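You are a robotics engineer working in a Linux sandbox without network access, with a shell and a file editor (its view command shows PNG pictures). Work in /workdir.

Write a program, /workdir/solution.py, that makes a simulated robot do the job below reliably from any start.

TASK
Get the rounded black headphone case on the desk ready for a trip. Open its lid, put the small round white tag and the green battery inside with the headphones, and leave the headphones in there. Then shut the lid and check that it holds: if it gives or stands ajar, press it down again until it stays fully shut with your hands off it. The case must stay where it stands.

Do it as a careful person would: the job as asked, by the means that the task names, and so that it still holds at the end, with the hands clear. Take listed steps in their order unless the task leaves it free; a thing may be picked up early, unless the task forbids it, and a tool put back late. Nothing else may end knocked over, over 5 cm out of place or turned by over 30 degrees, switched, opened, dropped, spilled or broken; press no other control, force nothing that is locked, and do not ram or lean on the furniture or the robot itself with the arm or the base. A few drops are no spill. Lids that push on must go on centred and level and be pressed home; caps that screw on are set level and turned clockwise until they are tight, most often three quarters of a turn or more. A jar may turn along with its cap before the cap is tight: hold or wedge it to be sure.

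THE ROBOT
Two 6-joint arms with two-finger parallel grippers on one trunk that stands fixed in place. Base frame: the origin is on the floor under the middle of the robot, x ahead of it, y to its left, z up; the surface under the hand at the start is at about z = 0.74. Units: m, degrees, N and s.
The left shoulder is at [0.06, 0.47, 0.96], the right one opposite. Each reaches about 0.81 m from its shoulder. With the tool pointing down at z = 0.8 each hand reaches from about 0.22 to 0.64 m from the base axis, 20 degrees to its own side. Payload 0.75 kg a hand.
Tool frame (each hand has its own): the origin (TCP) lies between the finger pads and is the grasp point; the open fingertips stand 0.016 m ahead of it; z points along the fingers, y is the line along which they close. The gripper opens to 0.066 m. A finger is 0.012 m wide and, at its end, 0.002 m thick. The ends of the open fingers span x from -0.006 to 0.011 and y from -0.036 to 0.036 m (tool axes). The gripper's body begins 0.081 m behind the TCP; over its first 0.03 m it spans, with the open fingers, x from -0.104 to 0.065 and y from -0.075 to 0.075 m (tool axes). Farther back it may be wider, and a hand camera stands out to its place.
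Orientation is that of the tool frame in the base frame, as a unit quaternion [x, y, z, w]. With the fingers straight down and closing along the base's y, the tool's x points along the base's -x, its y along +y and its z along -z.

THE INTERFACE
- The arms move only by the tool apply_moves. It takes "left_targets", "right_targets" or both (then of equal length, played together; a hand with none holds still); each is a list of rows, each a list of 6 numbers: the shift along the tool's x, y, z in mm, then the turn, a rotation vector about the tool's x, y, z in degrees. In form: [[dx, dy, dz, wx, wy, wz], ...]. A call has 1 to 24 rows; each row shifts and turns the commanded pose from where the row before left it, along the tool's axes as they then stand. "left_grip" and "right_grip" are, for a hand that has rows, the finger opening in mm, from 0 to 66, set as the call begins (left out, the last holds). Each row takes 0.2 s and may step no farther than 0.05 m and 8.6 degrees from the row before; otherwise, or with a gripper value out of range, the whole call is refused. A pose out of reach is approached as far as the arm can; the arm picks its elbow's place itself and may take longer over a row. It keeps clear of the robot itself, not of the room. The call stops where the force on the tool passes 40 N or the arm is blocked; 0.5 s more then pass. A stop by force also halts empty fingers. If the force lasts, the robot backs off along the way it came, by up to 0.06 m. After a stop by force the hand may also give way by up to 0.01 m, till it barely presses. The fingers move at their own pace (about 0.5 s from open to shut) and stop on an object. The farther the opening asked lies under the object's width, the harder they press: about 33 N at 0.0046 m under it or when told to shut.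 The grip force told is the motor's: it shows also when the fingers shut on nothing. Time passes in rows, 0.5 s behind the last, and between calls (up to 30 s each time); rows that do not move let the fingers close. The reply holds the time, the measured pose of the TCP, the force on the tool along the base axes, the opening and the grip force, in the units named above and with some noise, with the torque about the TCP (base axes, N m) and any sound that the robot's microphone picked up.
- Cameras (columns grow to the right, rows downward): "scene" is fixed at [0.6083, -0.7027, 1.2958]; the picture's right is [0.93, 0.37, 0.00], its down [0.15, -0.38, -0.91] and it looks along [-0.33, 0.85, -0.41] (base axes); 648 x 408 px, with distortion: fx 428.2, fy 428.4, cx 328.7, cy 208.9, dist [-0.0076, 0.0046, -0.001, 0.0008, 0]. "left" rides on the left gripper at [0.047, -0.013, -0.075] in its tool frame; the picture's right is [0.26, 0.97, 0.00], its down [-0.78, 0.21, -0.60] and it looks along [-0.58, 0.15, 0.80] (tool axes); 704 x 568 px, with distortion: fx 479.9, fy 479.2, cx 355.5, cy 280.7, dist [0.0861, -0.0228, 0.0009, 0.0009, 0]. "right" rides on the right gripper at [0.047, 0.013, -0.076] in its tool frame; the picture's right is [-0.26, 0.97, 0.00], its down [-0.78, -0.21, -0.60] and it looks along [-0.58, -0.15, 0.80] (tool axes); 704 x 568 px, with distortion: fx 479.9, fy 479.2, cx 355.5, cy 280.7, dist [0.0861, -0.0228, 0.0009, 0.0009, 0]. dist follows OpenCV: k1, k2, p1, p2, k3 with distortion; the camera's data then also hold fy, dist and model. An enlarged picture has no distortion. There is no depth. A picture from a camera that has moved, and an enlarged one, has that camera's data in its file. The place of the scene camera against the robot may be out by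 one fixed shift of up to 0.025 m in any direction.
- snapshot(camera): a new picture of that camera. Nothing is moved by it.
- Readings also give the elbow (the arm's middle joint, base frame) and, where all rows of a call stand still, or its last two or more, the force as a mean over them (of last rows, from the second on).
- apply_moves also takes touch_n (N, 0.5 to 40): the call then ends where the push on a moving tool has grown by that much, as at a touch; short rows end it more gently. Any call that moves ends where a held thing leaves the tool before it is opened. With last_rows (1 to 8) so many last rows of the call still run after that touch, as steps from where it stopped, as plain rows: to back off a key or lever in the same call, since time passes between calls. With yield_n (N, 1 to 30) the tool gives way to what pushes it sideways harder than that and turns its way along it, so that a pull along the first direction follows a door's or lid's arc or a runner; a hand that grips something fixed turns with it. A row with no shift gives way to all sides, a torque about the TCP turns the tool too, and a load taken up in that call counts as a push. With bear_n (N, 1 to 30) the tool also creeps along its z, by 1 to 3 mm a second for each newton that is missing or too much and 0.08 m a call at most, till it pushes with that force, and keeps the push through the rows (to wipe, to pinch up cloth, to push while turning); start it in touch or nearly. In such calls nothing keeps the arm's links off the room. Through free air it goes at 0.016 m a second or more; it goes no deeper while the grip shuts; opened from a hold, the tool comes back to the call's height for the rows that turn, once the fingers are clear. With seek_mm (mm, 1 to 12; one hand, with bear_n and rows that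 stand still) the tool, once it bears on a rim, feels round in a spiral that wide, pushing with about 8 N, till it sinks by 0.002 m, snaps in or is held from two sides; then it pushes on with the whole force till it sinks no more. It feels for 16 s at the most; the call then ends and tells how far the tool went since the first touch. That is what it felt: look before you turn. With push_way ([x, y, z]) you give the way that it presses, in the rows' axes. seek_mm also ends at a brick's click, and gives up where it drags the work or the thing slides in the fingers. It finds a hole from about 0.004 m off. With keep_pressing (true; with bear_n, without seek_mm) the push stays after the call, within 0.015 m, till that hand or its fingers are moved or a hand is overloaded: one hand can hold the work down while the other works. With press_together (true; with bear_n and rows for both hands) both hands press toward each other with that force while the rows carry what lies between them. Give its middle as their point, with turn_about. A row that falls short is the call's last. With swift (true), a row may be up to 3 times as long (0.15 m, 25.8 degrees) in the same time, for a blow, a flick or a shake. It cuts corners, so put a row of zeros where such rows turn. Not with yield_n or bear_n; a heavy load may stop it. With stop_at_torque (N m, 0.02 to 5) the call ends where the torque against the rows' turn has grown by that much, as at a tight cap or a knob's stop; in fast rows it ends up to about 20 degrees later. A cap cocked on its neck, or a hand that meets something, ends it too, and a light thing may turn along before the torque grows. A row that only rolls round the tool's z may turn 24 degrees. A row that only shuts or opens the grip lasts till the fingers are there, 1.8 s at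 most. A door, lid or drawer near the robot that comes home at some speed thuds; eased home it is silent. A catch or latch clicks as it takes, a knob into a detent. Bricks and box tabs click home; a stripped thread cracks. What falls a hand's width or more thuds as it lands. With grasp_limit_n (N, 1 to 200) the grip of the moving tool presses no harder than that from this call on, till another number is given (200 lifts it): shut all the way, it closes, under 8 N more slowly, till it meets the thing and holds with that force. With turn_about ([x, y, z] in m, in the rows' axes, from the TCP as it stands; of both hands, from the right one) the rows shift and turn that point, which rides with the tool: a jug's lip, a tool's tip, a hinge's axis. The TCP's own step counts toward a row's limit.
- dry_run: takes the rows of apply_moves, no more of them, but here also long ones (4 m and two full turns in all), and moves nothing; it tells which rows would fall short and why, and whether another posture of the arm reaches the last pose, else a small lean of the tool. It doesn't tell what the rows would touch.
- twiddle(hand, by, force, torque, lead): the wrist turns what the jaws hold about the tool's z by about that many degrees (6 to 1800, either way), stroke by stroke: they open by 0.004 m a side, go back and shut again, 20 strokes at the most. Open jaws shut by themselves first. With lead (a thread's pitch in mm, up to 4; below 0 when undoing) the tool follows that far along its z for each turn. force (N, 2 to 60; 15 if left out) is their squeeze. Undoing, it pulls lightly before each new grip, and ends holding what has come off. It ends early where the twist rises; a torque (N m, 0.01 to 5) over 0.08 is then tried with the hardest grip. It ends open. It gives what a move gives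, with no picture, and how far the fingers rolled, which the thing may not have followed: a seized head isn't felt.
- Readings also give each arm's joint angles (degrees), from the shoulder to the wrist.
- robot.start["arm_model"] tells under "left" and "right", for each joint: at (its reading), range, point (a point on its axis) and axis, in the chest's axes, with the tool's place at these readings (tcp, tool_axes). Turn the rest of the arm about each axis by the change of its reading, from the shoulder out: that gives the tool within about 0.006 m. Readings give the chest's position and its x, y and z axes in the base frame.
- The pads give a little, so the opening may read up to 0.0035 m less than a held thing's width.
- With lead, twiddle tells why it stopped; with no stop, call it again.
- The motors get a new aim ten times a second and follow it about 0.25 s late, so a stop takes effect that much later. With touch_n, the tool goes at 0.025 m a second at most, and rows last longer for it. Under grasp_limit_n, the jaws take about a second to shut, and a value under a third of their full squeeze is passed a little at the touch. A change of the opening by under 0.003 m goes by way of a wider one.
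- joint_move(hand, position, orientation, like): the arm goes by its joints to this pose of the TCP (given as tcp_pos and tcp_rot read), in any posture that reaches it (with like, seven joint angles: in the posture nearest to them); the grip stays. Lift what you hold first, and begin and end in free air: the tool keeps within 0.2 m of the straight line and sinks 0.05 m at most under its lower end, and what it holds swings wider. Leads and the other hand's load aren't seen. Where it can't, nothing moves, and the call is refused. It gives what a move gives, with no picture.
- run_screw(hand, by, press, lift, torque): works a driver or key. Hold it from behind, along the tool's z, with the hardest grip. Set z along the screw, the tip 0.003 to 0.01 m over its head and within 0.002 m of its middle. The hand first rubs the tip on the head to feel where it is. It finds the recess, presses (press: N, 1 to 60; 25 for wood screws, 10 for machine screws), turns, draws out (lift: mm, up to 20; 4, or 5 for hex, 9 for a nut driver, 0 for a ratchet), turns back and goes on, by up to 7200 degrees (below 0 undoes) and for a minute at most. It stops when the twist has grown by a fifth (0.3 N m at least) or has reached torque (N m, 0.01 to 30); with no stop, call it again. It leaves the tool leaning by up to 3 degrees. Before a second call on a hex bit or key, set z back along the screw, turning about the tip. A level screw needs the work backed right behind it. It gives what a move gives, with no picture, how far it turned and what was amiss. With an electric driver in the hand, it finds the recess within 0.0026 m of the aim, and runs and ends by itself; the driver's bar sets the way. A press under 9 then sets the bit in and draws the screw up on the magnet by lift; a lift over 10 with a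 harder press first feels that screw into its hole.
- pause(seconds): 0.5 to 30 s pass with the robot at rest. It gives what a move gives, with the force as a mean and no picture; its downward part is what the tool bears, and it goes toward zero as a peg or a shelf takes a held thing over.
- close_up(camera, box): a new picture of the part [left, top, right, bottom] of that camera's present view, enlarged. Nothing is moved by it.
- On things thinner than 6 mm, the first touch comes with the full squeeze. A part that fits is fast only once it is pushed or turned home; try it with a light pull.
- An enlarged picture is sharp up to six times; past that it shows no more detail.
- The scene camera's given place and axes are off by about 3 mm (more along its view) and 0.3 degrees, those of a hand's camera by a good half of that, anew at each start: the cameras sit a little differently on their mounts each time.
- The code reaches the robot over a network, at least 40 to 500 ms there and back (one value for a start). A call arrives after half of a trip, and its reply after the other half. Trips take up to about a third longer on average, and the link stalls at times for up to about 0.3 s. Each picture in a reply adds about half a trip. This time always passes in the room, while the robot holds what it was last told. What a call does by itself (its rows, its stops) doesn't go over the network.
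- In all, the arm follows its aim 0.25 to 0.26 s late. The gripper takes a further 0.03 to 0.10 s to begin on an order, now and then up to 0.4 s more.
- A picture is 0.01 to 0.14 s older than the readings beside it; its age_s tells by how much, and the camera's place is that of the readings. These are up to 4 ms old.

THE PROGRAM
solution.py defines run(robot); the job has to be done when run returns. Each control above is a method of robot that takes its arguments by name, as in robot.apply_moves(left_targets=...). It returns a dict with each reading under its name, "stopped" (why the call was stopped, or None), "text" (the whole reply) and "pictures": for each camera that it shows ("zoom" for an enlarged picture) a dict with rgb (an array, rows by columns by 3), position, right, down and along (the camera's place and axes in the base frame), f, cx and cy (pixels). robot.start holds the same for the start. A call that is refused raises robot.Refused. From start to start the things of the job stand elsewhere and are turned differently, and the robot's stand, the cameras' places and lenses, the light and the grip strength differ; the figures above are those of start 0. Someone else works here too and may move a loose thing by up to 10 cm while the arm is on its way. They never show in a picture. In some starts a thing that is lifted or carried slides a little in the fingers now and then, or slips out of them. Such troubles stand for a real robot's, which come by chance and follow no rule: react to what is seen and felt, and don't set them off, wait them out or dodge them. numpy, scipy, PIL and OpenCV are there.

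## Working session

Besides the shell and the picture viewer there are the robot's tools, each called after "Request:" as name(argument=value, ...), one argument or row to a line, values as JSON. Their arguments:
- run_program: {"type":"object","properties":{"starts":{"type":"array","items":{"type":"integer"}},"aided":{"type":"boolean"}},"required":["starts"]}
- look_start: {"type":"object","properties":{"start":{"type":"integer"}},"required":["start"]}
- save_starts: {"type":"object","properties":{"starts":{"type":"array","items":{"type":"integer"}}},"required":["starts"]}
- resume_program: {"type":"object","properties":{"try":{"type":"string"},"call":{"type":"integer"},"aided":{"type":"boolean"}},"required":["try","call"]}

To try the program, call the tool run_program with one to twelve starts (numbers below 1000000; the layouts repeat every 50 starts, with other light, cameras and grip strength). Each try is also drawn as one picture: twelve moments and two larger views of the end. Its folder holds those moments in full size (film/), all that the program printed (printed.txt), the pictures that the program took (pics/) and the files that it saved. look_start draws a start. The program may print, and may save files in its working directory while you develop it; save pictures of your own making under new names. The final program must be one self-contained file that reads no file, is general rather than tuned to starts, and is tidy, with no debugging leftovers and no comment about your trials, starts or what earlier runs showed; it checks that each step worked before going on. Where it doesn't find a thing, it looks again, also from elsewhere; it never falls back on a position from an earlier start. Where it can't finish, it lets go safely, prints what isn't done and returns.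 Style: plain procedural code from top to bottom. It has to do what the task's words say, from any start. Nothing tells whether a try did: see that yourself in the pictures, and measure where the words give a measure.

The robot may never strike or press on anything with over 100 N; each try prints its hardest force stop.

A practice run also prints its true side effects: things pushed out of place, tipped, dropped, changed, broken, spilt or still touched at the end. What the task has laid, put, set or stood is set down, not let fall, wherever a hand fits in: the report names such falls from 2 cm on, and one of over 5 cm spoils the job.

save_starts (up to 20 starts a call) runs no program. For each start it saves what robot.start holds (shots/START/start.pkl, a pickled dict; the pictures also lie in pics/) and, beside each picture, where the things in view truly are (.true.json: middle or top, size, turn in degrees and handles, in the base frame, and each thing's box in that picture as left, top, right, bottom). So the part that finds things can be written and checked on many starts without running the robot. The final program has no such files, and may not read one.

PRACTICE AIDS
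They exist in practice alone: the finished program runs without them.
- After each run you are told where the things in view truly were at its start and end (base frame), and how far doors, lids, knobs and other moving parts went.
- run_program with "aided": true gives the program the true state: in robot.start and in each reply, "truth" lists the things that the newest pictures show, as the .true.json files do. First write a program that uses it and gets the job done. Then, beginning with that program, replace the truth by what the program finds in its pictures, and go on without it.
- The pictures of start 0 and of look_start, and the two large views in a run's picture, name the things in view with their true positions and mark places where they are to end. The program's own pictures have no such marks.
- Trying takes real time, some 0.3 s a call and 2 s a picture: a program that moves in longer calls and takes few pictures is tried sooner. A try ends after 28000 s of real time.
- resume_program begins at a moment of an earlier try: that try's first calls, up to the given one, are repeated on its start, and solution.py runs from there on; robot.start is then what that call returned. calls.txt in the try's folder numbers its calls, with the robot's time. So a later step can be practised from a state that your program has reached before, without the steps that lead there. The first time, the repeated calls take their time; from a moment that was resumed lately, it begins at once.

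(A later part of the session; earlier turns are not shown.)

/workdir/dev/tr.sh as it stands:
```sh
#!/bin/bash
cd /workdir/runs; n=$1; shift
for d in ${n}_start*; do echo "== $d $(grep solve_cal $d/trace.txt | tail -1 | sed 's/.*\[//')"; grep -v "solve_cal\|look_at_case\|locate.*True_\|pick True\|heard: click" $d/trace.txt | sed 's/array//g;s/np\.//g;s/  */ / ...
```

```bash
cd /workdir; cat src/a_head.py src/b_room.py src/c_move.py
```

```text
"""Pack the headphone case: open it, put the tag and the battery in, shut it and check it.

Lengths are in metres and angles in degrees. A pose is a 4 x 4 matrix in the base frame.
The case's frame lies on the desk under its middle, with the hinge at +y and the tab at -y.
"""
from itertools import product

import cv2
import numpy as np
from scipy.ndimage import map_coordinates
from scipy.optimize import least_squares
from scipy.spatial.transform import Rotation

# The robot. Joint angles are those of the six joints that move.
HANDS = ("left", "right")
SIDE = {"left": 1, "right": -1}
MIRROR = {"left": np.array([-1, 1, 1, -1, 1, -1]), "right": np.ones(6)}
JOINT_LOW = np.array([-170, -98, 8, -168, -99, -168])
JOINT_HIGH = np.array([170, 67, 170, 168, 120, 168])
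LAG_AHEAD = np.array([0.15, 0.25, 0.6, 0.25, 0.3, 0.2])
LAG_BEHIND = np.array([-0.15, -1.45, -0.45, -0.3, -0.4, -0.2])
WRIST_REACH = 0.596
WRIST_TO_TCP = 0.1997
FINGERTIP = np.array([0.003, 0, 0.016])
OPEN = 66
CAMERA_SPREAD = np.array([0.0012, 0.0012, 0.0012, 0.25, 0.25, 0.25])  # of a calibrated camera's pose

# The desk and the case.
DESK = 0.74
HALF_SIZE = np.array([0.0823, 0.1071])
CORNER = 0.0455
SEAM = 0.046
HEIGHT = 0.0908
ROUNDING = np.array([0.0217, 0.0245])
HINGE = np.array([0, 0.108, SEAM])
TAB_HALF_WIDTH = 0.0135
TAB_END = -0.1227
TAB_HEIGHT = 0.0513
FLOOR = 0.004
LID_STOP = 115
POCKET = np.array([0, 0.025, FLOOR])  # the free floor inside the headband

# The things to pack: length, width and height as they lie.
SIZES = {"tag": (0.027, 0.027, 0.005), "battery": (0.05, 0.014, 0.014)}
CLEAR_OF_ALL = 36  # a finger opening (mm) in which neither of them can stay wedged
LOW_PASS = 0.012  # the least room around a thing that is carried; it goes low, in case it slips
ABOVE = np.array([0, 0, 0.06])  # from where a thing is set down to where it is clear of the rim
OVER = np.array([0, 0, 0.035])  # and to where it is clear of the headphones
EASY = 6.5  # the highest cost of a carry that still counts as easy

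# What is known so far; run() fills these.
ARMS = {}
CASE = {}
THINGS = {}


class Unfinished(Exception):
    """A step could not be done; the message says why."""


# ---------------------------------------------------------------- geometry

def turn(vector):
    """The matrix of a rotation vector."""
    return cv2.Rodrigues(np.radians(np.asarray(vector, float)))[0]


def turn_vector(matrix):
    return Rotation.from_matrix(matrix).as_rotvec(degrees=True)


def pose(place=(0, 0, 0), axes=np.eye(3)):
    result = np.eye(4)
    result[:3, :3], result[:3, 3] = axes, place
    return result


def transform(frame, points):
    return np.asarray(points) @ frame[:3, :3].T + frame[:3, 3]


def unit(vectors):
    return vectors / (np.linalg.norm(vectors, axis=-1, keepdims=True) + 1e-12)


def shifted(frame, shift):
    return pose(frame[:3, 3] + shift, frame[:3, :3])


def pointing(heading, pitch, roll=0):
    """Tool axes for a compass heading and a downward pitch; at roll 0 the camera is below."""
    return turn((0, 0, heading)) @ turn((0, 90 + pitch, 0)) @ turn((0, 0, roll))


def tip_pose(place, axes):
    """The tool's pose that puts the middle of the fingertips at this place."""
    return pose(place - axes @ FINGERTIP, axes)


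def case_frame(place=None):
    x, y, yaw = CASE["place"] if place is None else place
    return pose((x, y, DESK), turn((0, 0, yaw)))


def lid_frame(angle):
    """Takes points of the shut lid to where they are at this opening, in the case's frame."""
    axes = turn((-angle, 0, 0))
    return pose(HINGE - axes @ HINGE, axes)


# ---------------------------------------------------------------- kinematics

def shoulder(hand):
    return np.array([0.06, 0.47 * SIDE[hand], 0.96])


def bearing(hand, place):
    """The compass heading from a shoulder to a place."""
    x, y = (place - shoulder(hand))[:2]
    return np.degrees(np.arctan2(y, x))


def arm_shape(hand, joints):
    """The elbow's place and the tool's pose."""
    q = joints * MIRROR[hand]
    upper = turn((0, 0, q[0])) @ turn((0, q[1], 0))
    elbow = shoulder(hand) + upper @ (0.06, 0, 0.3)
    fore = upper @ turn((0, q[2] - 90, 0))
    axes = fore @ turn((q[3], 0, 0)) @ turn((0, q[4], 0)) @ turn((q[5], 0, 0)) @ turn((0, 90, 0))
    return elbow, pose(elbow + 0.3 * fore[:, 0] + WRIST_TO_TCP * axes[:, 2], axes)


def tool_pose(hand, joints):
    return arm_shape(hand, joints)[1]


def joints_for(hand, tool):
    """Joint angles for a tool pose with the wrist bent downward, or None if there are none."""
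    wrist = tool[:3, 3] - WRIST_TO_TCP * tool[:3, 2] - shoulder(hand)
    span, upper, bend = np.linalg.norm(wrist), np.hypot(0.06, 0.3), np.arctan2(0.06, 0.3)
    if not 0.15 < span < WRIST_REACH:
        return None
    at_elbow = np.arccos((span ** 2 - upper ** 2 - 0.09) / (0.6 * upper))
    at_shoulder = np.arccos((span ** 2 + upper ** 2 - 0.09) / (2 * span * upper))
    q = np.degrees([np.arctan2(wrist[1], wrist[0]),
                    np.arccos(wrist[2] / span) - at_shoulder - bend, at_elbow + bend])
    rest = (turn((0, 0, q[0])) @ turn((0, q[1] + q[2] - 90, 0))).T @ tool[:3, :3] @ turn((0, -90, 0))
    q = np.r_[q, np.degrees([np.arctan2(rest[1, 0], -rest[2, 0]), np.arccos(np.clip(rest[0, 0], -1, 1)),
                             np.arctan2(rest[0, 1], rest[0, 2])])] * MIRROR[hand]
    return q if np.all((q > JOINT_LOW) & (q < JOINT_HIGH)) and q[4] > 10 else None


def strain(joints):
    """How awkward a posture is: a low shoulder, a stretched elbow, a straight wrist or much twist."""
    return (max(joints[1] - 62, 0) / 10 + max(60 - joints[2], 0) / 25 + max(28 - joints[4], 0) / 15
            + (abs(joints[3]) + abs(joints[5])) / 250 + max(np.abs(joints[3:]).max() - 145, 0) / 15)


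def joints_now(hand):
    return ARMS[hand]["read"] + ARMS[hand]["offset"]


def tool_now(hand):
    return tool_pose(hand, joints_now(hand))


def poses_between(first, last, step, turn_step):
    """Evenly spaced poses after the first, up to the last."""
    shift = last[:3, 3] - first[:3, 3]
    swing = turn_vector(first[:3, :3].T @ last[:3, :3])
    count = int(max(np.linalg.norm(shift) / step, np.linalg.norm(swing) / turn_step)) + 1
    return [pose(first[:3, 3] + share * shift, first[:3, :3] @ turn(share * swing))
            for share in np.arange(1, count + 1) / count]


def joints_between(first, last, step):
    count = int(np.max(np.abs(last - first) / (step * np.array([1, 1, 1, 2, 2, 2.5])))) + 1
    return list(np.linspace(first, last, count + 1)[1:])


# ---------------------------------------------------------------- free space

def finger_points(opening):
    """Points on the fingers' edges in the tool frame, at this opening (mm)."""
    back = np.array([0, 0.007, 0.014, 0.022, 0.03, 0.04, 0.05, 0.065, 0.08])
    inner = np.full_like(back, opening / 2000)
    return np.vstack([np.c_[x, sign * y, FINGERTIP[2] - back] for x, y, sign in product(
        (-0.002 - 0.21 * back, 0.008 + 0.2 * back), (inner, inner + 0.002 + 0.45 * back), (-1, 1))])


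def body_points():
    """Points on the gripper's rail, cameras and motor in the tool frame."""
    rail = product((-0.03, 0.035), np.linspace(-0.075, 0.075, 7), (-0.081, -0.111))
    cameras = product((-0.104, -0.07, 0.065), (-0.03, 0, 0.03), (-0.078, -0.111))
    back = product((-0.12, -0.04, 0.04), (-0.035, 0.035), (-0.15,))
    return np.array([*rail, *cameras, *back])


def box_distance(points, low, high):
    beyond = np.maximum(np.subtract(low, points), np.subtract(points, high))
    return np.linalg.norm(np.maximum(beyond, 0), axis=1) + np.minimum(beyond.max(axis=1), 0)


def beyond_outline(points):
    """How far points in the case's frame lie outside its outline as seen from above."""
    return box_distance(points[:, :2], CORNER - HALF_SIZE, HALF_SIZE - CORNER) - CORNER


def block_distance(sideways, upward):
    """Distance from an upright block, given the distances from its side and from its top."""
    return box_distance(np.c_[sideways, upward], (-1, -1), (0, 0))


def shell_distance(points, upward):
    """Distance from one half of the case, taken as solid: the lid (1) or the base (-1)."""
    rise = (points[:, 2] - SEAM) * upward
    return np.maximum(block_distance(beyond_outline(points) + 0.02, rise - SEAM + 0.02) - 0.02, -rise)


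def filling_distance(points):
    """Distance from the open base's wall, the headband and the ear cups."""
    x, y, z = points.T
    to_band = 0.042 - np.hypot(x, np.maximum(y - POCKET[1], 0))
    to_cups = np.hypot(np.abs(x) - 0.03, np.maximum(y + 0.038, 0)) - 0.029
    return np.min([block_distance(-beyond_outline(points) - 0.006, z - SEAM),
                   block_distance(to_band, z - 0.029), block_distance(to_cups, z - 0.037)], axis=0)


def room_distance(points):
    """Distance from the case, from what stands around it on the desk and from the robot's stand."""
    local = transform(np.linalg.inv(case_frame()), points)
    base = np.maximum(shell_distance(local, -1), filling_distance(local))
    lid = shell_distance(transform(np.linalg.inv(lid_frame(CASE["lid"])), local), 1)
    around = points - np.r_[CASE["place"][:2], DESK]
    monitor = 0.15 - around[:, 0]
    laptop = np.maximum(box_distance(around, (-0.22, 0.27, -1), (1, 1, 0.125)),
                        np.minimum((around - (0.05, 0, 0.02)) @ (0.42, 0, 0.91), around[:, 2] - 0.05))
    mouse = box_distance(around, (-0.2, -1, -1), (1, -0.37, 0.06))
    stand = box_distance(points, (-1, -1, -1), (0.185, 1, 0.84))
    return np.min([base, lid, monitor, laptop, mouse, stand], axis=0)


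def arm_room(hand, joints):
    """The least room around the forearm and the gripper's body."""
    elbow, tool = arm_shape(hand, joints)
    body = transform(tool, body_points())
    forearm = np.linspace(tool[:3, 3] - WRIST_TO_TCP * tool[:3, 2], elbow, 6)
    room = np.minimum(room_distance(np.vstack([forearm, body])), np.r_[forearm[:, 2], body[:, 2]] - DESK)
    return min(room[:6].min() - 0.045, room[6:].min())


def clearance(hand, joints):
    """The least room around the whole arm, with its fingers and what they hold."""
    arm = ARMS[hand]
    fingers = transform(tool_pose(hand, joints), np.vstack([finger_points(arm["opening"]), *arm["load"]]))
    return min(arm_room(hand, joints), room_distance(fingers).min(), fingers[:, 2].min() - DESK)


# ---------------------------------------------------------------- moving

def take_readings(reply):
    for hand in HANDS:
        ARMS[hand]["read"] = np.delete(np.array(reply[hand + "_joint angles"], float), 2)
        ARMS[hand]["gap"] = reply[hand + "_finger_gap"]


def send(robot, hand, aims, **options):
    """Command these joint angles, one row each. Returns whether the call ran to its end."""
    arm = ARMS[hand]
    rows, last = [], tool_pose(hand, arm["aim"])
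    for aim in aims:
        for following in poses_between(last, tool_pose(hand, aim), 0.048, 8.4):
            step = np.linalg.inv(last) @ following
            rows.append([float(value) for value in (*step[:3, 3] * 1000, *turn_vector(step[:3, :3]))])
            last = following
    for first in range(0, len(rows), 24):
        reply = robot.apply_moves(**{hand + "_targets": rows[first:first + 24]}, **options)
        take_readings(reply)
        if reply["stopped"]:
            arm["aim"] = arm["read"]
            return False
    arm["aim"] = aims[-1]
    return True


def drive(robot, hand, path):
    """Follow true joint angles, aiming beyond them by what each joint's friction holds back."""
    arm = ARMS[hand]
    last, lag, aims = joints_now(hand), arm["aim"] - arm["read"], []
    for joints in path:
        lag = np.clip(lag + 4 * (joints - last), LAG_BEHIND + arm["bias"], LAG_AHEAD + arm["bias"])
        aims.append(joints - arm["offset"] + lag)
        last = joints
    return send(robot, hand, aims)


def settle(robot, hand, goal, tolerance=0.001):
    """Nudge the joints until the tool rests at the goal, as far as a few nudges get it."""
    arm, joints = ARMS[hand], joints_for(hand, goal)
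    for _ in range(5):
        if joints is None or np.linalg.norm(tool_now(hand)[:3, 3] - goal[:3, 3]) < tolerance:
            return
        error, lag = joints - joints_now(hand), arm["aim"] - arm["read"] - arm["bias"]
        lag = np.where(error > 0.12, np.maximum(lag, 0.5 * LAG_AHEAD), lag)
        lag = np.where(error < -0.12, np.minimum(lag, 0.7 * LAG_BEHIND), lag)
        if not send(robot, hand, [arm["read"] + error + arm["bias"] + np.clip(lag, -3, 2)] * 2):
            return


def glide(robot, hand, goals, step=0.012):
    """Move the tool along straight lines through these poses, as far as they are in reach, one step per row."""
    path, last = [], tool_now(hand)
    for goal in goals:
        path += [joints_for(hand, between) for between in poses_between(last, goal, step, 400 * step)]
        last = goal
    path = [joints for joints in path if joints is not None]
    return bool(path) and drive(robot, hand, path)


def withdraw(robot, hand, distance):
    """Draw the fingers back along their length."""
    glide(robot, hand, [tool_now(hand) @ pose((0, 0, -distance))], step=0.008)


def ease_off(robot, hand):
    """Take half of the push off a tool that bears on something."""
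    send(robot, hand, [(ARMS[hand]["aim"] + ARMS[hand]["read"]) / 2])


def grip(robot, hand, opening):
    """Set the finger opening (mm) and return the gap that results."""
    ARMS[hand].update(opening=opening, load=[])
    for _ in range(3):
        if send(robot, hand, [ARMS[hand]["aim"]] * 3, **{hand + "_grip": opening}):
            break
    return ARMS[hand]["gap"]


def rest_joints(hand):
    return joints_for(hand, pose((0.26, 0.31 * SIDE[hand], 1.06), pointing(0, 90)))


def raised(hand, joints, height):
    """A posture above the given one and a little nearer to the shoulder."""
    tool = tool_pose(hand, joints)
    inward = unit(np.r_[(shoulder(hand) - tool[:3, 3])[:2], 0])
    for retreat in (0.2, 0.6, 1.0):
        result = joints_for(hand, shifted(tool, height * (retreat * inward + (0, 0, 1))))
        if result is not None:
            return result
    return joints


def route(hand, start, goal, step):
    """Joint angles that lead from one posture to another through free space, or None."""
    needed = min(LOW_PASS if ARMS[hand]["load"] else 0.025, *(clearance(hand, end) - 0.003 for end in (start, goal)))
    detours = [[]]
    for height in (0.015, 0.04, 0.09, 0.16):
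        up, down = raised(hand, start, height), raised(hand, goal, height)
        detours += [[up], [down], [up, down]]
    detours += [[rest_joints(hand)], [up, rest_joints(hand), down]]
    for detour in detours:
        stops = [start, *detour, goal]
        path = [joints for first, last in zip(stops, stops[1:]) for joints in joints_between(first, last, step)]
        if all(clearance(hand, joints) >= needed for joints in path):
            return path
    return None


def travel(robot, hand, *goals, step=3.5):
    """Go through these postures in free space. Returns whether the arm got to the last one."""
    path = [joints_now(hand)]
    for goal in goals:
        leg = None if goal is None else route(hand, path[-1], goal, step)
        if leg is None:
            return False
        path += leg
    if np.abs(path - path[0]).max() < 2:
        return True
    if not drive(robot, hand, path[1:]):
        return False
    miss = path[-1] - joints_now(hand)
    ARMS[hand]["bias"] = np.clip(ARMS[hand]["bias"] + 0.3 * np.clip(miss, -1, 1), -2, 2)
    return np.abs(miss).max() < 5


def rest(robot, hand):
    if np.abs(joints_now(hand) - rest_joints(hand)).max() > 8:
        travel(robot, hand, rest_joints(hand))


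def make_way(robot, hand):
    """Send the other hand to its resting place, unless it has work in its fingers."""
    other = HANDS[1 - HANDS.index(hand)]
    if ARMS[other]["opening"] == OPEN:
        rest(robot, other)
```

```bash
cd /workdir; cat src/d_see.py src/e_steps.py
```

```text
# ---------------------------------------------------------------- pictures

def camera_mount(hand, shift=(0, 0, 0)):
    """A hand camera's pose in the tool frame."""
    right = unit(np.array([0.2562 * SIDE[hand], 0.9666, 0]))
    along = unit(np.array([-0.5773, 0.1531 * SIDE[hand], 0.8020]))
    down = unit(np.cross(along, right))
    return pose(np.add((0.0471, -0.0125 * SIDE[hand], -0.0755), shift), np.c_[right, down, np.cross(right, down)])


def camera_pose(view, offset=None, mount=None):
    """Where the camera truly was, given the joints' zero offsets and the shift of its mount."""
    hand = view["hand"]
    offset = ARMS[hand]["offset"] if offset is None else offset
    mount = ARMS[hand]["mount"] if mount is None else mount
    return tool_pose(hand, view["read"] + offset) @ camera_mount(hand, mount)


def make_view(hand, picture):
    """An undistorted picture, with a mask of what the open fingers leave free."""
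    rgb = np.ascontiguousarray(picture["rgb"][..., :3])
    height, width = rgb.shape[:2]
    lens = np.array([[picture["f"], 0, picture["cx"]], [0, picture.get("fy", picture["f"]), picture["cy"]], [0, 0, 1]])
    maps = cv2.initUndistortRectifyMap(lens, np.array(picture.get("dist", np.zeros(5)), float), None, lens,
                                       (width, height), cv2.CV_32FC1)
    free = np.ones((height, width), np.uint8)
    for finger in ([(-50, 405), (195, 190), (225, 190), (243, 245), (180, 580), (-50, 580)],
                   [(760, 110), (505, 100), (505, 185), (715, 545), (760, 545)]):
        cv2.fillPoly(free, [np.int32([(x if hand == "right" else 711 - x, y) for x, y in finger])], 0)
    free = cv2.erode(cv2.remap(free, *maps, cv2.INTER_NEAREST), np.ones((5, 5), np.uint8), borderValue=0)
    rgb = cv2.remap(rgb, *maps, cv2.INTER_LINEAR)
    return {"hand": hand, "read": ARMS[hand]["read"], "lens": lens, "rgb": rgb, "free": free,
            "red": cv2.GaussianBlur(rgb[..., 0].astype(np.float32), (0, 0), 0.8)}


def take_view(robot, hand):
    send(robot, hand, [ARMS[hand]["aim"]])
    return make_view(hand, robot.snapshot(camera=hand)["pictures"][hand])


def to_pixels(view, points):
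    """Pixels of points given in the camera's frame."""
    return (points / np.maximum(points[..., 2:], 0.01) @ view["lens"].T)[..., :2]


def on_level(view, pixels, height):
    """Where the rays through these pixels meet a level plane at this height over the desk."""
    camera = camera_pose(view)
    rays = np.insert(np.asarray(pixels, float), 2, 1, axis=-1) @ np.linalg.inv(view["lens"]).T @ camera[:3, :3].T
    return camera[:3, 3] + rays * (DESK + height - camera[2, 3]) / np.minimum(rays[..., 2:], -1e-3)


def viewpoint(hand, eye, target, camera_side):
    """Joint angles that put the camera at or near the eye, facing the target, on that side of the hand."""
    def frame(along, side):
        across = unit(np.cross(along, side))
        return np.c_[along, across, np.cross(along, across)]

    mount = camera_mount(hand)
    for retreat in (0, 0.03, 0.06, 0.1):
        place = eye + retreat * (unit(shoulder(hand) - eye) + (0, 0, 0.4))
        axes = frame(unit(target - place), camera_side) @ frame(mount[:3, 2], (1, 0, 0)).T
        joints = joints_for(hand, pose(place - axes @ mount[:3, 3], axes))
        if joints is not None and clearance(hand, joints) > 0.03:
            return joints
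    return None


def view_from(robot, hand, eye, target, camera_side=(-1, 0, 0)):
    """A picture from an eye toward a target, both in the case's frame; None if it is out of reach."""
    joints = viewpoint(hand, *transform(case_frame(), [eye, target]), camera_side)
    if joints is None:
        return None
    make_way(robot, hand)
    return take_view(robot, hand) if travel(robot, hand, joints) else None


def sample(image, pixels, order):
    return map_coordinates(image, [pixels[..., 1], pixels[..., 0]], order=order, mode="constant")


def find_edges(view, pixels, normals, reach):
    """The step from dark to bright along each normal: its pixel, whether there is one, whether it is in view."""
    steps = np.arange(-reach - 4, reach + 5.0)
    lines = pixels[:, None] + steps[None, :, None] * normals[:, None]
    red, free = sample(view["red"], lines, 1), sample(view["free"], lines, 0) > 0
    level = np.log(red + 30)
    sharp = 1.5 * (level[:, 5:-3] - level[:, 3:-5])
    broad = (level[:, 7:-1] + level[:, 8:] - level[:, 1:-7] - level[:, :-8]) / 2
    score = np.minimum(sharp, broad) * (free[:, 8:] & free[:, :-8]) * (1 - 0.3 * np.abs(steps[4:-4]) / reach)
    near = np.clip(score.argmax(axis=1)[:, None] + np.arange(-2, 3), 0, score.shape[1] - 1)
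    weights = np.maximum(np.take_along_axis(red[:, 5:-3] - red[:, 3:-5], near, axis=1), 0) ** 2 + 1e-9
    offsets = (weights * steps[4:-4][near]).sum(axis=1) / weights.sum(axis=1)
    in_view = free[:, len(steps) // 2]
    return pixels + offsets[:, None] * normals, (score.max(axis=1) > 0.2) & in_view, in_view


# ---------------------------------------------------------------- seeing the case

def ring(inset, height):
    angles = np.linspace(0, np.pi / 2, 5)
    corner = HALF_SIZE - CORNER + (CORNER - inset) * np.c_[np.cos(angles), np.sin(angles)]
    points = np.vstack([corner * signs for signs in ((1, 1), (-1, 1), (-1, -1), (1, -1))])
    return np.insert(points, 2, height, axis=1)


def case_parts():
    """The case as convex pieces: the corners of each, and whether it belongs to the lid."""
    angles = np.linspace(0, np.pi / 2, 7)
    profile = ROUNDING * (1 - np.c_[np.cos(angles), np.sin(angles)])
    base = np.vstack([ring(inset, rise) for inset, rise in profile] + [ring(0, SEAM)])
    lid = np.vstack([ring(inset, HEIGHT - drop) for inset, drop in profile] + [ring(0, SEAM)])
    bead = np.vstack([ring(-0.0018, SEAM - 0.0035), ring(-0.0018, SEAM - 0.0005)])
    tab = np.array([(x, y, TAB_HEIGHT + z) for x in (-TAB_HALF_WIDTH, TAB_HALF_WIDTH)
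                    for y in (TAB_END, -0.1) for z in (-0.002, 0.002)])
    return [(base, False), (bead, False), (lid, True), (bead + (0, 0, 0.004), True), (tab, True)]


def case_pixels(view, camera, state, points, on_lid):
    """Pixels of points on the case. The state: x, y, yaw, lid angle, the camera's shift and turn."""
    seen_from = np.linalg.inv(camera @ pose(state[4:7], turn(state[7:]))) @ case_frame(state[:3])
    points = np.where(np.reshape(on_lid, (-1, 1)), transform(lid_frame(state[3]), points), points)
    return to_pixels(view, transform(seen_from, points))


def case_outline(view, camera, state):
    """Points spread along the case's silhouette, whether each is on the lid, and its outward normal."""
    hulls = []
    for points, on_lid in case_parts():
        pixels = case_pixels(view, camera, state, points, on_lid)
        order = cv2.convexHull(pixels.astype(np.float32), returnPoints=False)[:, 0]
        sides = np.roll(pixels[order], -1, axis=0) - pixels[order]
        hulls.append((points[order], on_lid, pixels[order], sides, unit(sides[:, ::-1] * (1, -1))))
    outline = []
    for index, (points, on_lid, _, sides, normals) in enumerate(hulls):
        ends = np.r_[0, np.cumsum(np.linalg.norm(sides, axis=1) + 1e-9)]
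        spots = np.interp(np.arange(2, ends[-1], max(5, ends[-1] / 500)), ends, np.arange(len(ends)))
        side, share = spots.astype(int), spots[:, None] % 1
        spread = points[side] * (1 - share) + np.roll(points, -1, axis=0)[side] * share
        pixels = case_pixels(view, camera, state, spread, on_lid)
        outside = np.all([(pixels @ other[4].T - (other[2] * other[4]).sum(axis=1)).max(axis=1) > 0
                          for other in hulls[:index] + hulls[index + 1:]], axis=0)
        outline.append(np.c_[spread, np.full(len(side), on_lid), normals[side]][outside])
    outline = np.vstack(outline)
    return outline[:, :3], outline[:, 3] > 0, outline[:, 4:]


def search_case(view, state, reach, count=1):
    """States with the case shifted to where its dark shape fits best, within so many pixels."""
    camera, pad = camera_pose(view), reach // 4
    bright = np.clip((view["red"] - 95) / 30, -1, 1) * view["free"]
    bright = cv2.resize(bright, None, fx=0.25, fy=0.25, interpolation=cv2.INTER_AREA)
    shape = np.zeros(np.add(bright.shape, 2 * pad), np.uint8)
    for points, on_lid in case_parts():
        corners = np.int32(np.round(case_pixels(view, camera, state, points, on_lid) / 4)) + pad
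        cv2.fillConvexPoly(shape, cv2.convexHull(corners), 1)
    band = np.ones((9, 9), np.uint8)
    pattern = (cv2.dilate(shape, band) - 2.05 * shape + cv2.erode(shape, band)).astype(np.float32)
    score = cv2.matchTemplate(pattern, bright, cv2.TM_CCORR)
    middle = case_pixels(view, camera, state, np.array([(0, 0, SEAM)]), False)[0]
    states = []
    for _ in range(count):
        lowest, _, _, best = cv2.minMaxLoc(score)
        cv2.circle(score, best, 14, lowest, -1)
        states.append(np.r_[on_level(view, middle + 4 * (pad - np.array(best)), SEAM)[:2], state[2:]])
    return states


def fit_case(view, state, spread, reaches=(20, 14, 9, 6, 4, 3)):
    """Refine a state on the picture's edges; spread is how far each of its numbers may be off."""
    camera, guess, nudges = camera_pose(view), state, 1e-3 * np.diag(spread)
    for reach in reaches:
        points, on_lid, normals = case_outline(view, camera, state)
        edges, found, in_view = find_edges(view, case_pixels(view, camera, state, points, on_lid), normals, reach)
        marks = points[found], on_lid[found], normals[found], edges[found]
        scale = max(1, reach / 3)
        for _ in range(3):
            misses = edge_misses(view, camera, state, marks)
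            slopes = np.array([edge_misses(view, camera, state + nudge, marks) - misses for nudge in nudges]) * 1e3
            weighted = slopes / (4 * (scale ** 2 + misses ** 2))
            state = state - spread * np.linalg.solve(weighted @ slopes.T + np.eye(len(state)),
                                                     weighted @ misses + (state - guess) / spread)
    close = np.abs(edge_misses(view, camera, state, marks)) < 1.5
    return {"view": view, "state": state, "marks": [column[close] for column in marks],
            "count": close.sum(), "share": close.sum() / max(in_view.sum(), 50)}


def edge_misses(view, camera, state, marks):
    points, on_lid, normals, edges = marks
    return ((case_pixels(view, camera, state, points, on_lid) - edges) * normals).sum(axis=1)


def rough_sighting(view, place=None):
    """The shut case as a camera of uncertain pose sees it: near a place, or anywhere in the picture."""
    reach, count = (320, 6) if place is None else (100, 2)
    if place is None:
        place = np.r_[on_level(view, view["lens"][:2, 2], SEAM)[:2], 0]
    spread = np.array([0.03, 0.03, 8, 1e-3, 0.01, 0.01, 0.01, 3, 3, 3])
    sightings = [fit_case(view, search_case(view, state, 40)[0], spread)
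                 for state in search_case(view, np.r_[place, np.zeros(7)], reach, count)]
    return max(sightings, key=lambda sighting: sighting["share"])


# ---------------------------------------------------------------- calibration

def measure_mount(views):
    """How the camera sits shifted on its hand, from the fingers' outline in its own pictures."""
    hand = views[0]["hand"]
    view = dict(views[0], red=np.max([each["red"] for each in views], axis=0), free=np.ones_like(views[0]["free"]))
    corners = np.array([(-0.0062, 0.033, -0.004), (-0.002, 0.033, 0.016), (0.0079, 0.033, 0.016),
                        (0.0079, 0.035, 0.016), (0.0119, 0.0444, -0.004)])
    sides = [(corners[index] * (1, sign, 1), corners[index + 1] * (1, sign, 1))[::sign]
             for sign in (-1, 1) for index in (0, 1, 3)]
    points = np.vstack([np.linspace(first, last, 12)[2:-2] for first, last in sides])
    ahead = points + np.repeat([0.01 * (last - first) for first, last in sides], 8, axis=0)

    def pixels(shift, spots):
        return to_pixels(view, transform(np.linalg.inv(camera_mount(hand, shift / 1000)), spots))

    shift = np.zeros(3)
    for reach in (20, 10, 4):
        normals = unit(pixels(shift, ahead) - pixels(shift, points))[:, ::-1] * (1, -1)
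        edges, found, _ = find_edges(view, pixels(shift, points), normals, reach)
        shift = least_squares(lambda s: np.r_[((pixels(s, points) - edges) * normals).sum(axis=1)[found], s / 2],
                              shift, loss="soft_l1").x
    return shift / 1000


def solve_calibration(sightings, mounts):
    """Fit the joints' zero offsets and the case's place to all sightings. Returns the miss of each in pixels."""
    spread = np.array([2, 1, 1.5, 4, 2, 4, 0.0006, 0.0006, 0.0006])

    def split(numbers):
        return {hand: numbers[3 + 9 * index:12 + 9 * index] * spread for index, hand in enumerate(HANDS)}

    def misses(numbers):
        errors, state, result = split(numbers), np.r_[numbers[:3], np.zeros(7)], []
        for sighting in sightings:
            view = sighting["view"]
            offset, mount = np.split(errors[view["hand"]], [6])
            camera = camera_pose(view, offset, mounts[view["hand"]] + mount)
            result.append(edge_misses(view, camera, state, sighting["marks"]))
        return result

    numbers = np.r_[CASE["place"], np.zeros(18)]
    for scale in (20, 1):
        numbers = least_squares(lambda n: np.r_[np.concatenate(misses(n)) / 2, n[3:]], numbers,
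                                loss="soft_l1", f_scale=scale, x_scale="jac", max_nfev=30).x
    CASE["place"] = numbers[:3]
    for hand, errors in split(numbers).items():
        ARMS[hand]["offset"], ARMS[hand]["mount"] = errors[:6], mounts[hand] + errors[6:]
    return [np.median(np.abs(each)) for each in misses(numbers)]



# ---------------------------------------------------------------- finding the case

def find_case(robot):
    """Look for the shut case, first in the start pictures and then from other places."""
    views = [make_view(hand, robot.start["pictures"][hand]) for hand in HANDS]
    starts = {hand: joints_now(hand) for hand in HANDS}
    for hand, swing in (("right", -12), ("left", -12), ("right", -28), ("left", -28), (None, 0)):
        best = max((rough_sighting(view) for view in views), key=lambda sighting: sighting["share"])
        if best["share"] > 0.6:
            CASE["place"] = best["state"][:3]
            return
        if hand:
            drive(robot, hand, joints_between(joints_now(hand), starts[hand] + (swing, 0, 0, 0, 0, 0), 3))
            views = [take_view(robot, hand)]
    raise Unfinished("the case was not found")


def calibrate(robot):
    """Look at the case from several postures of each arm and learn how their readings are off. Returns the views."""
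    stations = np.array([[(-0.20, 0.10, 0.36), (0, 0, 0.05), (-1, 0, 0)],
                         [(-0.24, 0.08, 0.26), (0, 0, 0.05), (-1, 0, 0)],
                         [(-0.12, 0.22, 0.30), (0, 0.02, 0.05), (-0.5, 1, 0)],
                         [(-0.05, 0.13, 0.34), (0, 0, 0.05), (-0.3, -1, 0)],
                         [(-0.04, 0.21, 0.27), (0, 0.04, 0.05), (-0.2, -1, 0)]])
    for _ in range(3):
        views = []
        for hand in ("right", "left"):
            own = [view_from(robot, hand, *station * (1, SIDE[hand], 1)) for station in stations]
            views += [view for view in own if view]
        if fit_views(views):
            return views
    raise Unfinished("the case could not be measured")


def fit_views(views):
    """Calibrate on the views that show the case clearly. Returns whether they agree."""
    mounts = {hand: measure_mount([view for view in views if view["hand"] == hand])
              for hand in {view["hand"] for view in views}}
    sightings = [rough_sighting(view, CASE["place"]) for view in views]
    for least_share in (0.8, 0.7):
        clear = [sighting for sighting in sightings if sighting["share"] > least_share]
        if any(sum(sighting["view"]["hand"] == hand for sighting in clear) < 2 for hand in HANDS):
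            CASE["place"] = clear[0]["state"][:3] if clear else CASE["place"]
            return False
        misses = solve_calibration(clear, mounts)
        state, spread = np.r_[CASE["place"], np.zeros(7)], np.r_[np.full(4, 1e-4), CAMERA_SPREAD]
        sightings = [fit_case(view, state, spread, (6, 4, 3)) for view in views]
    return np.median(misses) < 0.8


def look_at_case(robot, hand, angles, may_tilt=False):
    """The case's x, y, yaw and lid angle, sought from each of these lid angles; None if it is not seen."""
    spread = np.r_[0.015, 0.015, 4, 8, CAMERA_SPREAD * (10 if may_tilt else 1)]
    for x, y, z in ((-0.24, 0.04, 0.33), (-0.16, 0.10, 0.38), (-0.26, 0.10, 0.26)):
        view = view_from(robot, hand, (x, y * SIDE[hand], z), (0, 0, 0.05))
        if view:
            states = [np.r_[CASE["place"], angle, np.zeros(6)] for angle in angles]
            states += [search_case(view, state, 160)[0] for state in states]
            best = max((fit_case(view, state, spread) for state in states), key=lambda sighting: sighting["count"])
            if best["share"] > 0.55:
                return best["state"][:4]
    return None


def measure_case(robot, hands, angles):
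    """Bring the case's place and its lid's angle up to date."""
    for tried, hand in product((angles, range(0, LID_STOP + 1, 23)), hands):
        state = look_at_case(robot, hand, tried)
        if state is not None:
            CASE.update(place=state[:3], lid=state[3])
            return
    raise Unfinished("the case is no longer to be seen")
```

```bash
cd /workdir; cat src/f_lid.py src/h_run.py src/z_dev.py; cat dev/lib.py dev/vw.py
```

```text
# ---------------------------------------------------------------- the lid

def arc(first, last):
    return np.linspace(first, last, int(abs(last - first) / 6) + 2)


def pinch_pose(angle, shift=(0, 0, 0)):
    """The tool's pose with a fingertip on each side of the tab."""
    on_tab = tip_pose(np.array([0, -0.1135, TAB_HEIGHT - 0.001]), pointing(90, 20))
    return case_frame() @ shifted(lid_frame(angle) @ on_tab, shift)


def finger_track(hand, spot, stations, directions):
    """Poses for shut fingers that follow a spot of the lid, in an early direction that suits the arm.

    A station is a lid angle and how far the fingertips reach beyond the spot; a direction is a heading and a pitch.
    """
    options = []
    for rank, direction in enumerate(directions):
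        axes = pointing(*direction)
        track = [case_frame() @ tip_pose(transform(lid_frame(angle), spot) + beyond * axes[:, 2], axes)
                 for angle, beyond in stations]
        postures = [joints_for(hand, tool) for tool in track]
        if all(joints is not None for joints in postures):
            options.append((max(map(strain, postures)) + 0.15 * rank, track))
    if not options:
        raise Unfinished(f"the {hand} hand cannot reach the lid")
    return min(options, key=lambda option: option[0])[1]


def reach(robot, hand, tool, opening):
    """Bring a hand through free space to where it starts its work on the lid."""
    grip(robot, hand, opening)
    if not any(travel(robot, hand, joints_for(hand, tool)) for _ in range(2)):
        raise Unfinished(f"the {hand} hand found no way to the lid")


def release_tab(robot):
    grip(robot, "right", OPEN)
    glide(robot, "right", [shifted(tool_now("right"), (0, -0.05, 0.01))])
    rest(robot, "right")


def lift_lid(robot):
    """Pinch the tab with the right hand and lift the lid out of its catch. Returns whether it holds it up."""
    reach(robot, "right", pinch_pose(0, (0, -0.06, 0.04)), 44)
    measure_case(robot, ["left"], [CASE["lid"]])
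    angle = max(CASE["lid"], 0)
    glide(robot, "right", [pinch_pose(angle, (0, -0.04, 0.03)), pinch_pose(angle, (0, -0.02, 0))])
    settle(robot, "right", pinch_pose(angle, (0, -0.02, 0)), 0.002)
    glide(robot, "right", [pinch_pose(angle)], step=0.004)
    settle(robot, "right", pinch_pose(angle))
    if abs(grip(robot, "right", 0) - 2 * TAB_HALF_WIDTH) < 0.005:
        rising = [pinch_pose(angle, (-0.002, -0.002, 0)) for angle in arc(14, 26)]
        glide(robot, "right", [pinch_pose(8, (0, -0.005, 0))], step=0.014)
        glide(robot, "right", rising)
        settle(robot, "right", rising[-1], 0.0015)
        state = look_at_case(robot, "left", [26])
        if state is not None and state[3] > 21:
            CASE.update(place=state[:3], lid=state[3])
            return True
        glide(robot, "right", [pinch_pose(angle) for angle in arc(20, 1)])
    release_tab(robot)
    return False


def swing_lid_open(robot):
    """Put the left fingers under the raised lid and tip it over to its stop."""
    stations = [(CASE["lid"], -0.035), *product(arc(CASE["lid"], 109), [0.025]), (109, -0.035)]
    track = finger_track("left", (-HALF_SIZE[0], -0.02, SEAM - 0.035), stations,
                         product((-22, -28, -34, -40), (24, 30)))
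    reach(robot, "left", track[0], 0)
    settle(robot, "left", track[0], 0.003)
    glide(robot, "left", track[1:2])
    if ARMS["right"]["opening"] == 0:
        release_tab(robot)
    glide(robot, "left", track[2:-1])
    withdraw(robot, "left", 0.06)
    CASE["lid"] = LID_STOP
    grip(robot, "left", OPEN)


def open_lid(robot):
    for _ in range(4):
        if CASE["lid"] > 21 or lift_lid(robot):
            swing_lid_open(robot)
        measure_case(robot, HANDS, [CASE["lid"]])
        if CASE["lid"] > LID_STOP - 8:
            return
    raise Unfinished("the lid could not be opened")


def lower_lid(robot):
    """Push the lid over with the left fingers and let it down on the right ones."""
    behind = CASE["lid"] + 7
    pushing = finger_track("left", (-0.04, -0.075, HEIGHT + 0.008),
                           [(behind, -0.05), *product(arc(behind, 52), [0]), (52, -0.05)],
                           product((-40, -50, -30, -60), (45, 35, 55)))
    bearing = finger_track("right", (-0.01, -HALF_SIZE[1], SEAM - 0.014),
                           [*((angle, 0.01 + 0.018 * angle / 47) for angle in arc(47, 6)), (6, -0.04)],
                           product((65, 55, 45), (18, 24, 30)))
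    reach(robot, "right", bearing[0], 0)
    reach(robot, "left", pushing[0], 0)
    glide(robot, "left", pushing[1:-1], step=0.009)
    withdraw(robot, "left", 0.05)
    CASE["lid"] = 47
    grip(robot, "left", OPEN)
    rest(robot, "left")
    glide(robot, "right", bearing[1:-1])
    withdraw(robot, "right", 0.05)
    CASE["lid"] = 0
    grip(robot, "right", OPEN)


def press_lid(robot, depth):
    """Press on the lid above its catch, aiming so deep under its top, on a slant that offsets the wrist's give."""
    def over_lid(height):
        return case_frame() @ tip_pose(np.array([0.2 * height, 0.15 * height - 0.065, HEIGHT + height]), pointing(50, 60))

    reach(robot, "right", over_lid(0.05), 0)
    glide(robot, "right", [over_lid(0.02), over_lid(-depth)], step=0.005)
    glide(robot, "right", [over_lid(0.05)])
    grip(robot, "right", OPEN)


def lid_gives(robot):
    """Lift the tab a little on shut fingertips, and see whether the lid comes up without the base."""
    def at_tab(back, height):
        return case_frame() @ tip_pose(np.array([0, -0.113 - back, TAB_HEIGHT + height]), pointing(90, 23))

    way_in = [at_tab(0.05, 0.02), at_tab(0.025, -0.018), at_tab(0, -0.018)]
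    reach(robot, "right", way_in[0], 0)
    glide(robot, "right", way_in[1:], step=0.006)
    glide(robot, "right", [at_tab(0, -0.004)], step=0.003)
    settle(robot, "right", at_tab(0, -0.004), 0.002)
    state = look_at_case(robot, "left", [0], may_tilt=True)
    glide(robot, "right", way_in[::-1], step=0.004)
    grip(robot, "right", OPEN)
    return state is None or state[3] > 1.5


def shut_lid(robot):
    """Shut the lid, press it home, try whether it holds and see that it stays shut with the hands off it."""
    measure_case(robot, HANDS, [CASE["lid"]])
    for depth in (0.006, 0.01, 0.014, 0.018, 0.022):
        if CASE["lid"] > 45:
            lower_lid(robot)
            measure_case(robot, HANDS, [0])
        if CASE["lid"] <= 45:
            press_lid(robot, depth)
            gives = lid_gives(robot)
            robot.pause(seconds=3)
            measure_case(robot, HANDS[::-1], [0])
            if not gives and CASE["lid"] < 0.8:
                return
    raise Unfinished("the lid does not stay shut")


# ---------------------------------------------------------------- the job

def begin(robot):
    for hand in HANDS:
        ARMS[hand] = {"offset": np.zeros(6), "mount": np.zeros(3), "bias": np.zeros(6), "opening": OPEN, "load": []}
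    take_readings(robot.start)
    for hand in HANDS:
        ARMS[hand]["aim"] = ARMS[hand]["read"]
    CASE["lid"] = 0


def run(robot):
    undone = ["open the lid", "pack the tag", "pack the battery", "shut the lid"]
    begin(robot)
    try:
        find_case(robot)
        for view in calibrate(robot):
            note_things(view)
        for name in SIZES:
            bring_near(robot, name)
        open_lid(robot)
        undone.remove("open the lid")
        for name in SIZES:
            if pack(robot, name):
                undone.remove("pack the " + name)
        shut_lid(robot)
        undone.remove("shut the lid")
    except (Unfinished, robot.Refused) as reason:
        print("Stopped:", reason)
    if "place" in CASE:
        for hand in HANDS:
            let_go(robot, hand)
            rest(robot, hand)
    print("Not done: " + ", ".join(undone) if undone else "The tag and the battery are packed and the lid is shut.")


import pickle as _pk, time as _time
np.set_printoptions(precision=3, suppress=True, linewidth=220)
_LOG = []
_out = open('trace.txt', 'w')
def _say(*a): print(*a, file=_out, flush=True)
def _truth(r):
    return {t['name']: t for t in r.get('truth', []) if 'centre' in t}
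def tr(robot, tag='', c='scene'):
    T = _truth(robot.snapshot(camera=c)); l = T.get('headphone case lid', {}); k = T.get('headphone case', {})
    print('  ', tag, 'lid', l.get('now'), 'case', k.get('centre'), k.get('yaw'), k.get('tilt'))
    return T
class _Spy:
    def __init__(s, robot): s.r = robot; s.start = robot.start; s.Refused = robot.Refused; _LOG.append(('start', {}, robot.start, None))
    def __getattr__(s, name):
        def call(**k):
            import copy, traceback
            r = getattr(s.r, name)(**k)
            _LOG.append((name, k, r, copy.deepcopy(dict(ARMS=ARMS, CASE=CASE, THINGS=THINGS, stack=[f.name for f in traceback.extract_stack()[-9:-1]]))))
            heard = [l for l in r['text'].split('\n') if 'heard' in l]
            if r['stopped'] or heard: _say('  [call', len(_LOG) - 1, *_LOG[-1][3]['stack'][-5:-2], (r['stopped'] or '')[:170], *heard, ']')
            return r
        return call
def _watch(name, show):
    f = globals()[name]
    def g(*a, **k):
        r = f(*a, **k); t = show(a, r)
        if t is not None: _say(f'#{len(_LOG) - 1}', name, t)
        return r
    globals()[name] = g
_watch('solve_calibration', lambda a, r: f'{np.round(r, 1)} {(CASE["place"] * [1e3, 1e3, 1]).round(1)}')
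_watch('look_at_case', lambda a, r: None if r is not None and False else f'{a[1][0]} {None if r is None else (r * [1e3, 1e3, 1, 1]).round(1)}')
_watch('travel', lambda a, r: None if r else 'FAILED')
def _rel(p): return ((p[:2] - CASE['place'][:2]) * 1e3).round().astype(int)
def _plan(a, p):
    if p is None: return a[0] + ' None'
    t = lambda T: round(np.degrees(np.arccos(-T[2, 2])))
    return f'{a[0]} {_rel(THINGS[a[0]]["place"])} {p[0]} tilt {t(p[1])}>{t(p[2])} to {_rel(transform(p[2], FINGERTIP))}'
_watch('plan_carry', _plan)
_watch('locate', lambda a, r: f'{a[1]} {r and (_rel(THINGS[a[1]]["place"]), THINGS[a[1]]["inside"])}')
_watch('follow_thing', lambda a, r: 'None' if r is None else f'{((r - a[3])[:2, 3] * 1e3).round(1)}')
_watch('pick', lambda a, r: f'{r} {ARMS[a[2]]["gap"]}')
_watch('carry', lambda a, r: f'{r and (_rel(THINGS[a[1]]["place"]), THINGS[a[1]]["inside"])}')
_watch('grip', lambda a, r: f'{r} tip z {(transform(tool_now(a[1]), finger_points(a[2] or 20))[:, 2].min() - DESK) * 1e3:.1f}' if _LOG[-1][3]['stack'][-4] in ('pick', 'set_down') and tool_now(a[1])[2, 3] < 0.785 else None)
_run = run
def run(robot):
    try: _run(_Spy(robot))
    finally: _pk.dump(_LOG, open('log.pkl', 'wb'))
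import pickle,json,glob,time,copy
exec(''.join(open(f).read() for f in sorted(glob.glob('/workdir/src/[a-y]_*.py'))))
np.set_printoptions(precision=3,suppress=True,linewidth=200)
def views_of(run):
    L=pickle.load(open(f'/workdir/runs/{run}/log.pkl','rb'));out=[]
    for i,(n,k,r,st) in enumerate(L):
        if n=='snapshot' and k['camera']!='scene':
            ARMS.update(copy.deepcopy(st['ARMS']));v=make_view(k['camera'],r['pictures'][k['camera']]);v['i']=i;v['st']=st;v['truth']={t['name']:t for t in r.get('truth',[]) if 'centre' in t};out.append(v)
    ARMS.update(copy.deepcopy(L[-1][3]['ARMS']));CASE.update(L[-1][3]['CASE'])
    return out,L
def top(v,frame,z,box,res=0.0005):
    xs,ys=np.meshgrid(np.arange(box[0],box[2],res),np.arange(box[3],box[1],-res))
    P=transform(np.linalg.inv(camera_pose(v))@frame,np.dstack([xs,ys,np.full_like(xs,z)]));u=to_pixels(v,P).astype('float32')
    return cv2.remap(v['rgb'],u[...,0],u[...,1],cv2.INTER_LINEAR)
exec(open('/workdir/dev/lib.py').read())
import sys
V,L=views_of(sys.argv[1]);idx=list(map(int,sys.argv[2:]));ims=[]
for v in V:
    if v['i'] in idx:
        im=v['rgb'].copy();cv2.putText(im,str(v['i']),(20,40),0,1,(255,255,0),2);ims.append(im)
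c=3 if len(ims)!=4 else 2
while len(ims)%c:ims.append(0*im)
M=np.vstack([np.hstack(ims[i:i+c]) for i in range(0,len(ims),c)])
cv2.imwrite('/tmp/m.png',cv2.resize(M,None,fx=.7,fy=.7,interpolation=cv2.INTER_AREA)[...,::-1])
print([v['i'] for v in V])
```

```bash
cd /workdir; dev/tr.sh 025 | sed 's/f \[[^]]*\];//g' | cut -c1-1500; cd dev; python3 vw.py 025_start53 0 | tail -1
```

```text
== 025_start25 552.4 -77.7   0.1]
#32 P tag [-228 161] right 24>24 to [ 3 27];#32 P bat [-100 -199] right 12>21 to [ 2 29];#63 P tag [-228 158] right 24>24 to [ 4 27];g252 z0.2;g345 z5.8;#96 carry [-3, 23], True_;#96 P bat [-100 -201] right 12>22 to [ 4 27];f None;#102 pick False 0.0322;#107 locate bat [ -99, -197], False_;#107 carry [ -99, -197], False_;#107 P bat [ -99 -197] right 12>22 to [ 4 27];g126 z1.7;g217 z12.3;g356 z10.9;#139 carry [-4, 24], True_;
== 025_start28 507.8 -32.3  -0.2]
#32 P tag [-120 126] right 24>24 to [ 4 27];#32 P bat [-192 -118] right 12>20 to [ 1 29];#72 P tag [-120 123] right 24>24 to [21 26];f None;#90 pick False 0.0452;#100 locate tag [-109, 219], False_;#100 carry [-109, 219], False_;#100 P tag None;#100 P tag None;#103 locate tag [-109, 219], False_;#103 P tag None;#103 P tag None;#119 P tag None;#119 P tag [-108 222] left 24>24 to [-186 29];g254 z1.5;g337 z-0.4;#148 locate tag [-185, 28], False_;#148 carry [-185, 28], False_;#148 P tag [-185 28] right 12>22 to [ 3 26];#189 P tag [-186 28] right 12>20 to [ 2 27];g25 z0.6;g343 z6.3;#220 carry [-1, 25], True_;#220 P bat [-191 -119] right 24>24 to [ 7 28];g123 z1.2;g207 z10.5;g357 z11.5;#249 carry [-4, 19], True_;
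== 025_start52 551.3 -35.3  -0.2]
#32 P tag [-132 -6] right 12>31 to [17 27];#32 P bat [-200 -7] right 12>32 to [ 4 28];#64 P tag [-133 -8] right 12>31 to [18 27];g254 z0.7;g332 z3.1;#101 carry [11, 18], True_;#101 P bat [-201 -9] right 12>31 to [ 3 29];f None;#108 pick False 0.0323;#113 locate bat [-193, -4], False_;#113 carry [-193, -4], False_;#113 P bat [-193 -4] right 12>31 to [ 3 29];g127 z0.7;g219 z12.7;g357 z11.3;#142 carry [-4, 18], True_;
== 025_start53 507.9  20.4  -0.1]
#32 P tag None;#32 P tag [-62 209] left 12>12 to [-184 -22];g252 z-0.8;g345 z-0.3;#66 locate tag [-182, -22], False;#66 carry [-182, -22], False;#66 P tag [-182 -22] left 12>12 to [ 2 23];#66 P bat [-226 -107] left 12>12 to [ 2 23];#101 P tag [-181 -21] left 12>12 to [ 2 23];g254 z-1.1;g342 z2.9;#132 carry [-4, 27], True_;#132 P bat [-225 -107] left 26>26 to [ 5 22];f None;#148 pick False 0.032;#154 locate bat [-222, -103], False_;#154 carry [-222, -103], False_;#154 P bat [-222 -103] left 26>26 to [ 5 22];f None;#170 pick False 0.0317;#176 locate bat [-221, -103], False_;#176 carry [-221, -103], False_;#176 P bat [-221 -103] left 26>26 to [ 5 22];f None;#188 pick False 0.0319;#194 locate bat [-222, -103], False_;#194 carry [-222, -103], False_;#194 P bat [-222 -103] left 26>26 to [ 5 22];f None;#208 pick False 0.0321;#214 locate bat [-222, -104], False_;#214 carry [-222, -104], False_;#214 P bat [-222 -104] left 26>26 to [ 5 22];f None;#227 pick False 0.0318;#233 locate bat [-221, -103], False_;#233 carry [-221, -103], False_;#233 P bat [-221 -103] left 26>26 to [ 5 22];f None;#251 pick False 0.0318;#257 locate bat [-221, -103], False_;#257 carry [-221, -103], False_;#257 P bat [-221 -103] left 26>26 to [ 5 22];f None;#266 pick False 0.0318;#272 locate bat [-222, -104], False_;#272 carry [-222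, -104], False_;#272 P bat [-222 -104] left 26>26 to [ 5 22];f None;#284 pick False 0.032;#290 locate bat [-222, -104], False_;#290 carry [-222, -104], False_;#290 P bat [-222 -104] lef
== 025_start54 564.6  19.5  -0.2]
#32 P tag [-147 92] left 12>29 to [15 13];#32 P bat None;#32 P bat [ -89 -203] right 0>0 to [-185 -59];g129 z1.5;g213 z1.7;g359 z4.9;#69 locate bat [-189, -60], False;#69 carry [-189, -60], False;#69 P bat [-189 -60] left 15>24 to [ 3 23];#101 P tag [-148 90] left 12>29 to [16 13];g254 z2.0;g334 z5.9;#132 carry [10, 12], True_;#132 P bat [-190 -62] left 26>26 to [ 6 22];g128 z1.4;g215 z12.3;g357 z6.0;#162 carry [-1, 27], True_;
== 025_start64 510.   19.7   0.4]
#32 P tag None;#32 P tag [-63 151] left 12>12 to [-184 -22];g254 z0.5;g344 z-1.6;#59 locate tag [-184, -17], False;#59 carry [-184, -17], False;#59 P tag [-184 -17] left 12>12 to [ 1 23];#59 P bat [-203 50] left 12>12 to [ 2 23];#93 P tag [-182 -15] left 12>12 to [ 2 23];g254 z-1.1;g342 z3.9;#125 carry [-4, 27], True_;#125 P bat [-201 52] left 12>12 to [ 2 23];g128 z-0.2;g219 z9.0;g358 z8.8;#156 carry [-5, 29], True_;
== 025_start69 555.1 -28.1   0.4]
#32 P tag None;#32 P tag [-101 190] left 12>12 to [-184 -14];g254 z0.4;g341 z0.1;#60 locate tag [-185, -14], False;#60 carry [-185, -14], False;#60 P tag [-185 -14] right 0>30 to [ 1 26];#60 P bat [-234 62] right 12>32 to [ 4 28];#99 P tag [-187 -13] right 0>30 to [ 1 26];g254 z0.4;g344 z8.8;#126 carry [-3, 24], True_;#126 P bat [-235 63] right 12>30 to [ 2 29];g129 z1.3;g221 z13.4;g359 z8.3;#155 carry [ 1, 26], True_;
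== 025_start79 565.   19.7   0.1]
#32 P tag [-125 53] left 12>29 to [15 13];#35 locate bat [-193, 54], False;#35 P bat [-193 54] left 15>24 to [ 3 23];#75 P tag [-128 55] left 12>33 to [15 14];g255 z2.1;g35 z6.3;#101 carry [13, 12], True_;#101 P bat [-208 53] left 26>26 to [ 5 22];f None;#108 pick False 0.0318;#113 locate bat [-190, -8], False_;#113 carry [-190, -8], False_;#113 P bat [-190 -8] left 26>26 to [ 5 22];g129 z2.6;g22 z6.7;g358 z5.8;#147 carry [-9, 30], True_;Traceback (most recent call last):
  File "/workdir/dev/vw.py", line 9, in <module>
    M=np.vstack([np.hstack(ims[i:i+c]) for i in range(0,len(ims),c)])
    return _nx.concatenate(arrs, 0, dtype=dtype, casting=casting)
           ~~~~~~~~~~~~~~~^^^^^^^^^^^^^^^^^^^^^^^^^^^^^^^^^^^^^^^
ValueError: need at least one array to concatenate
```

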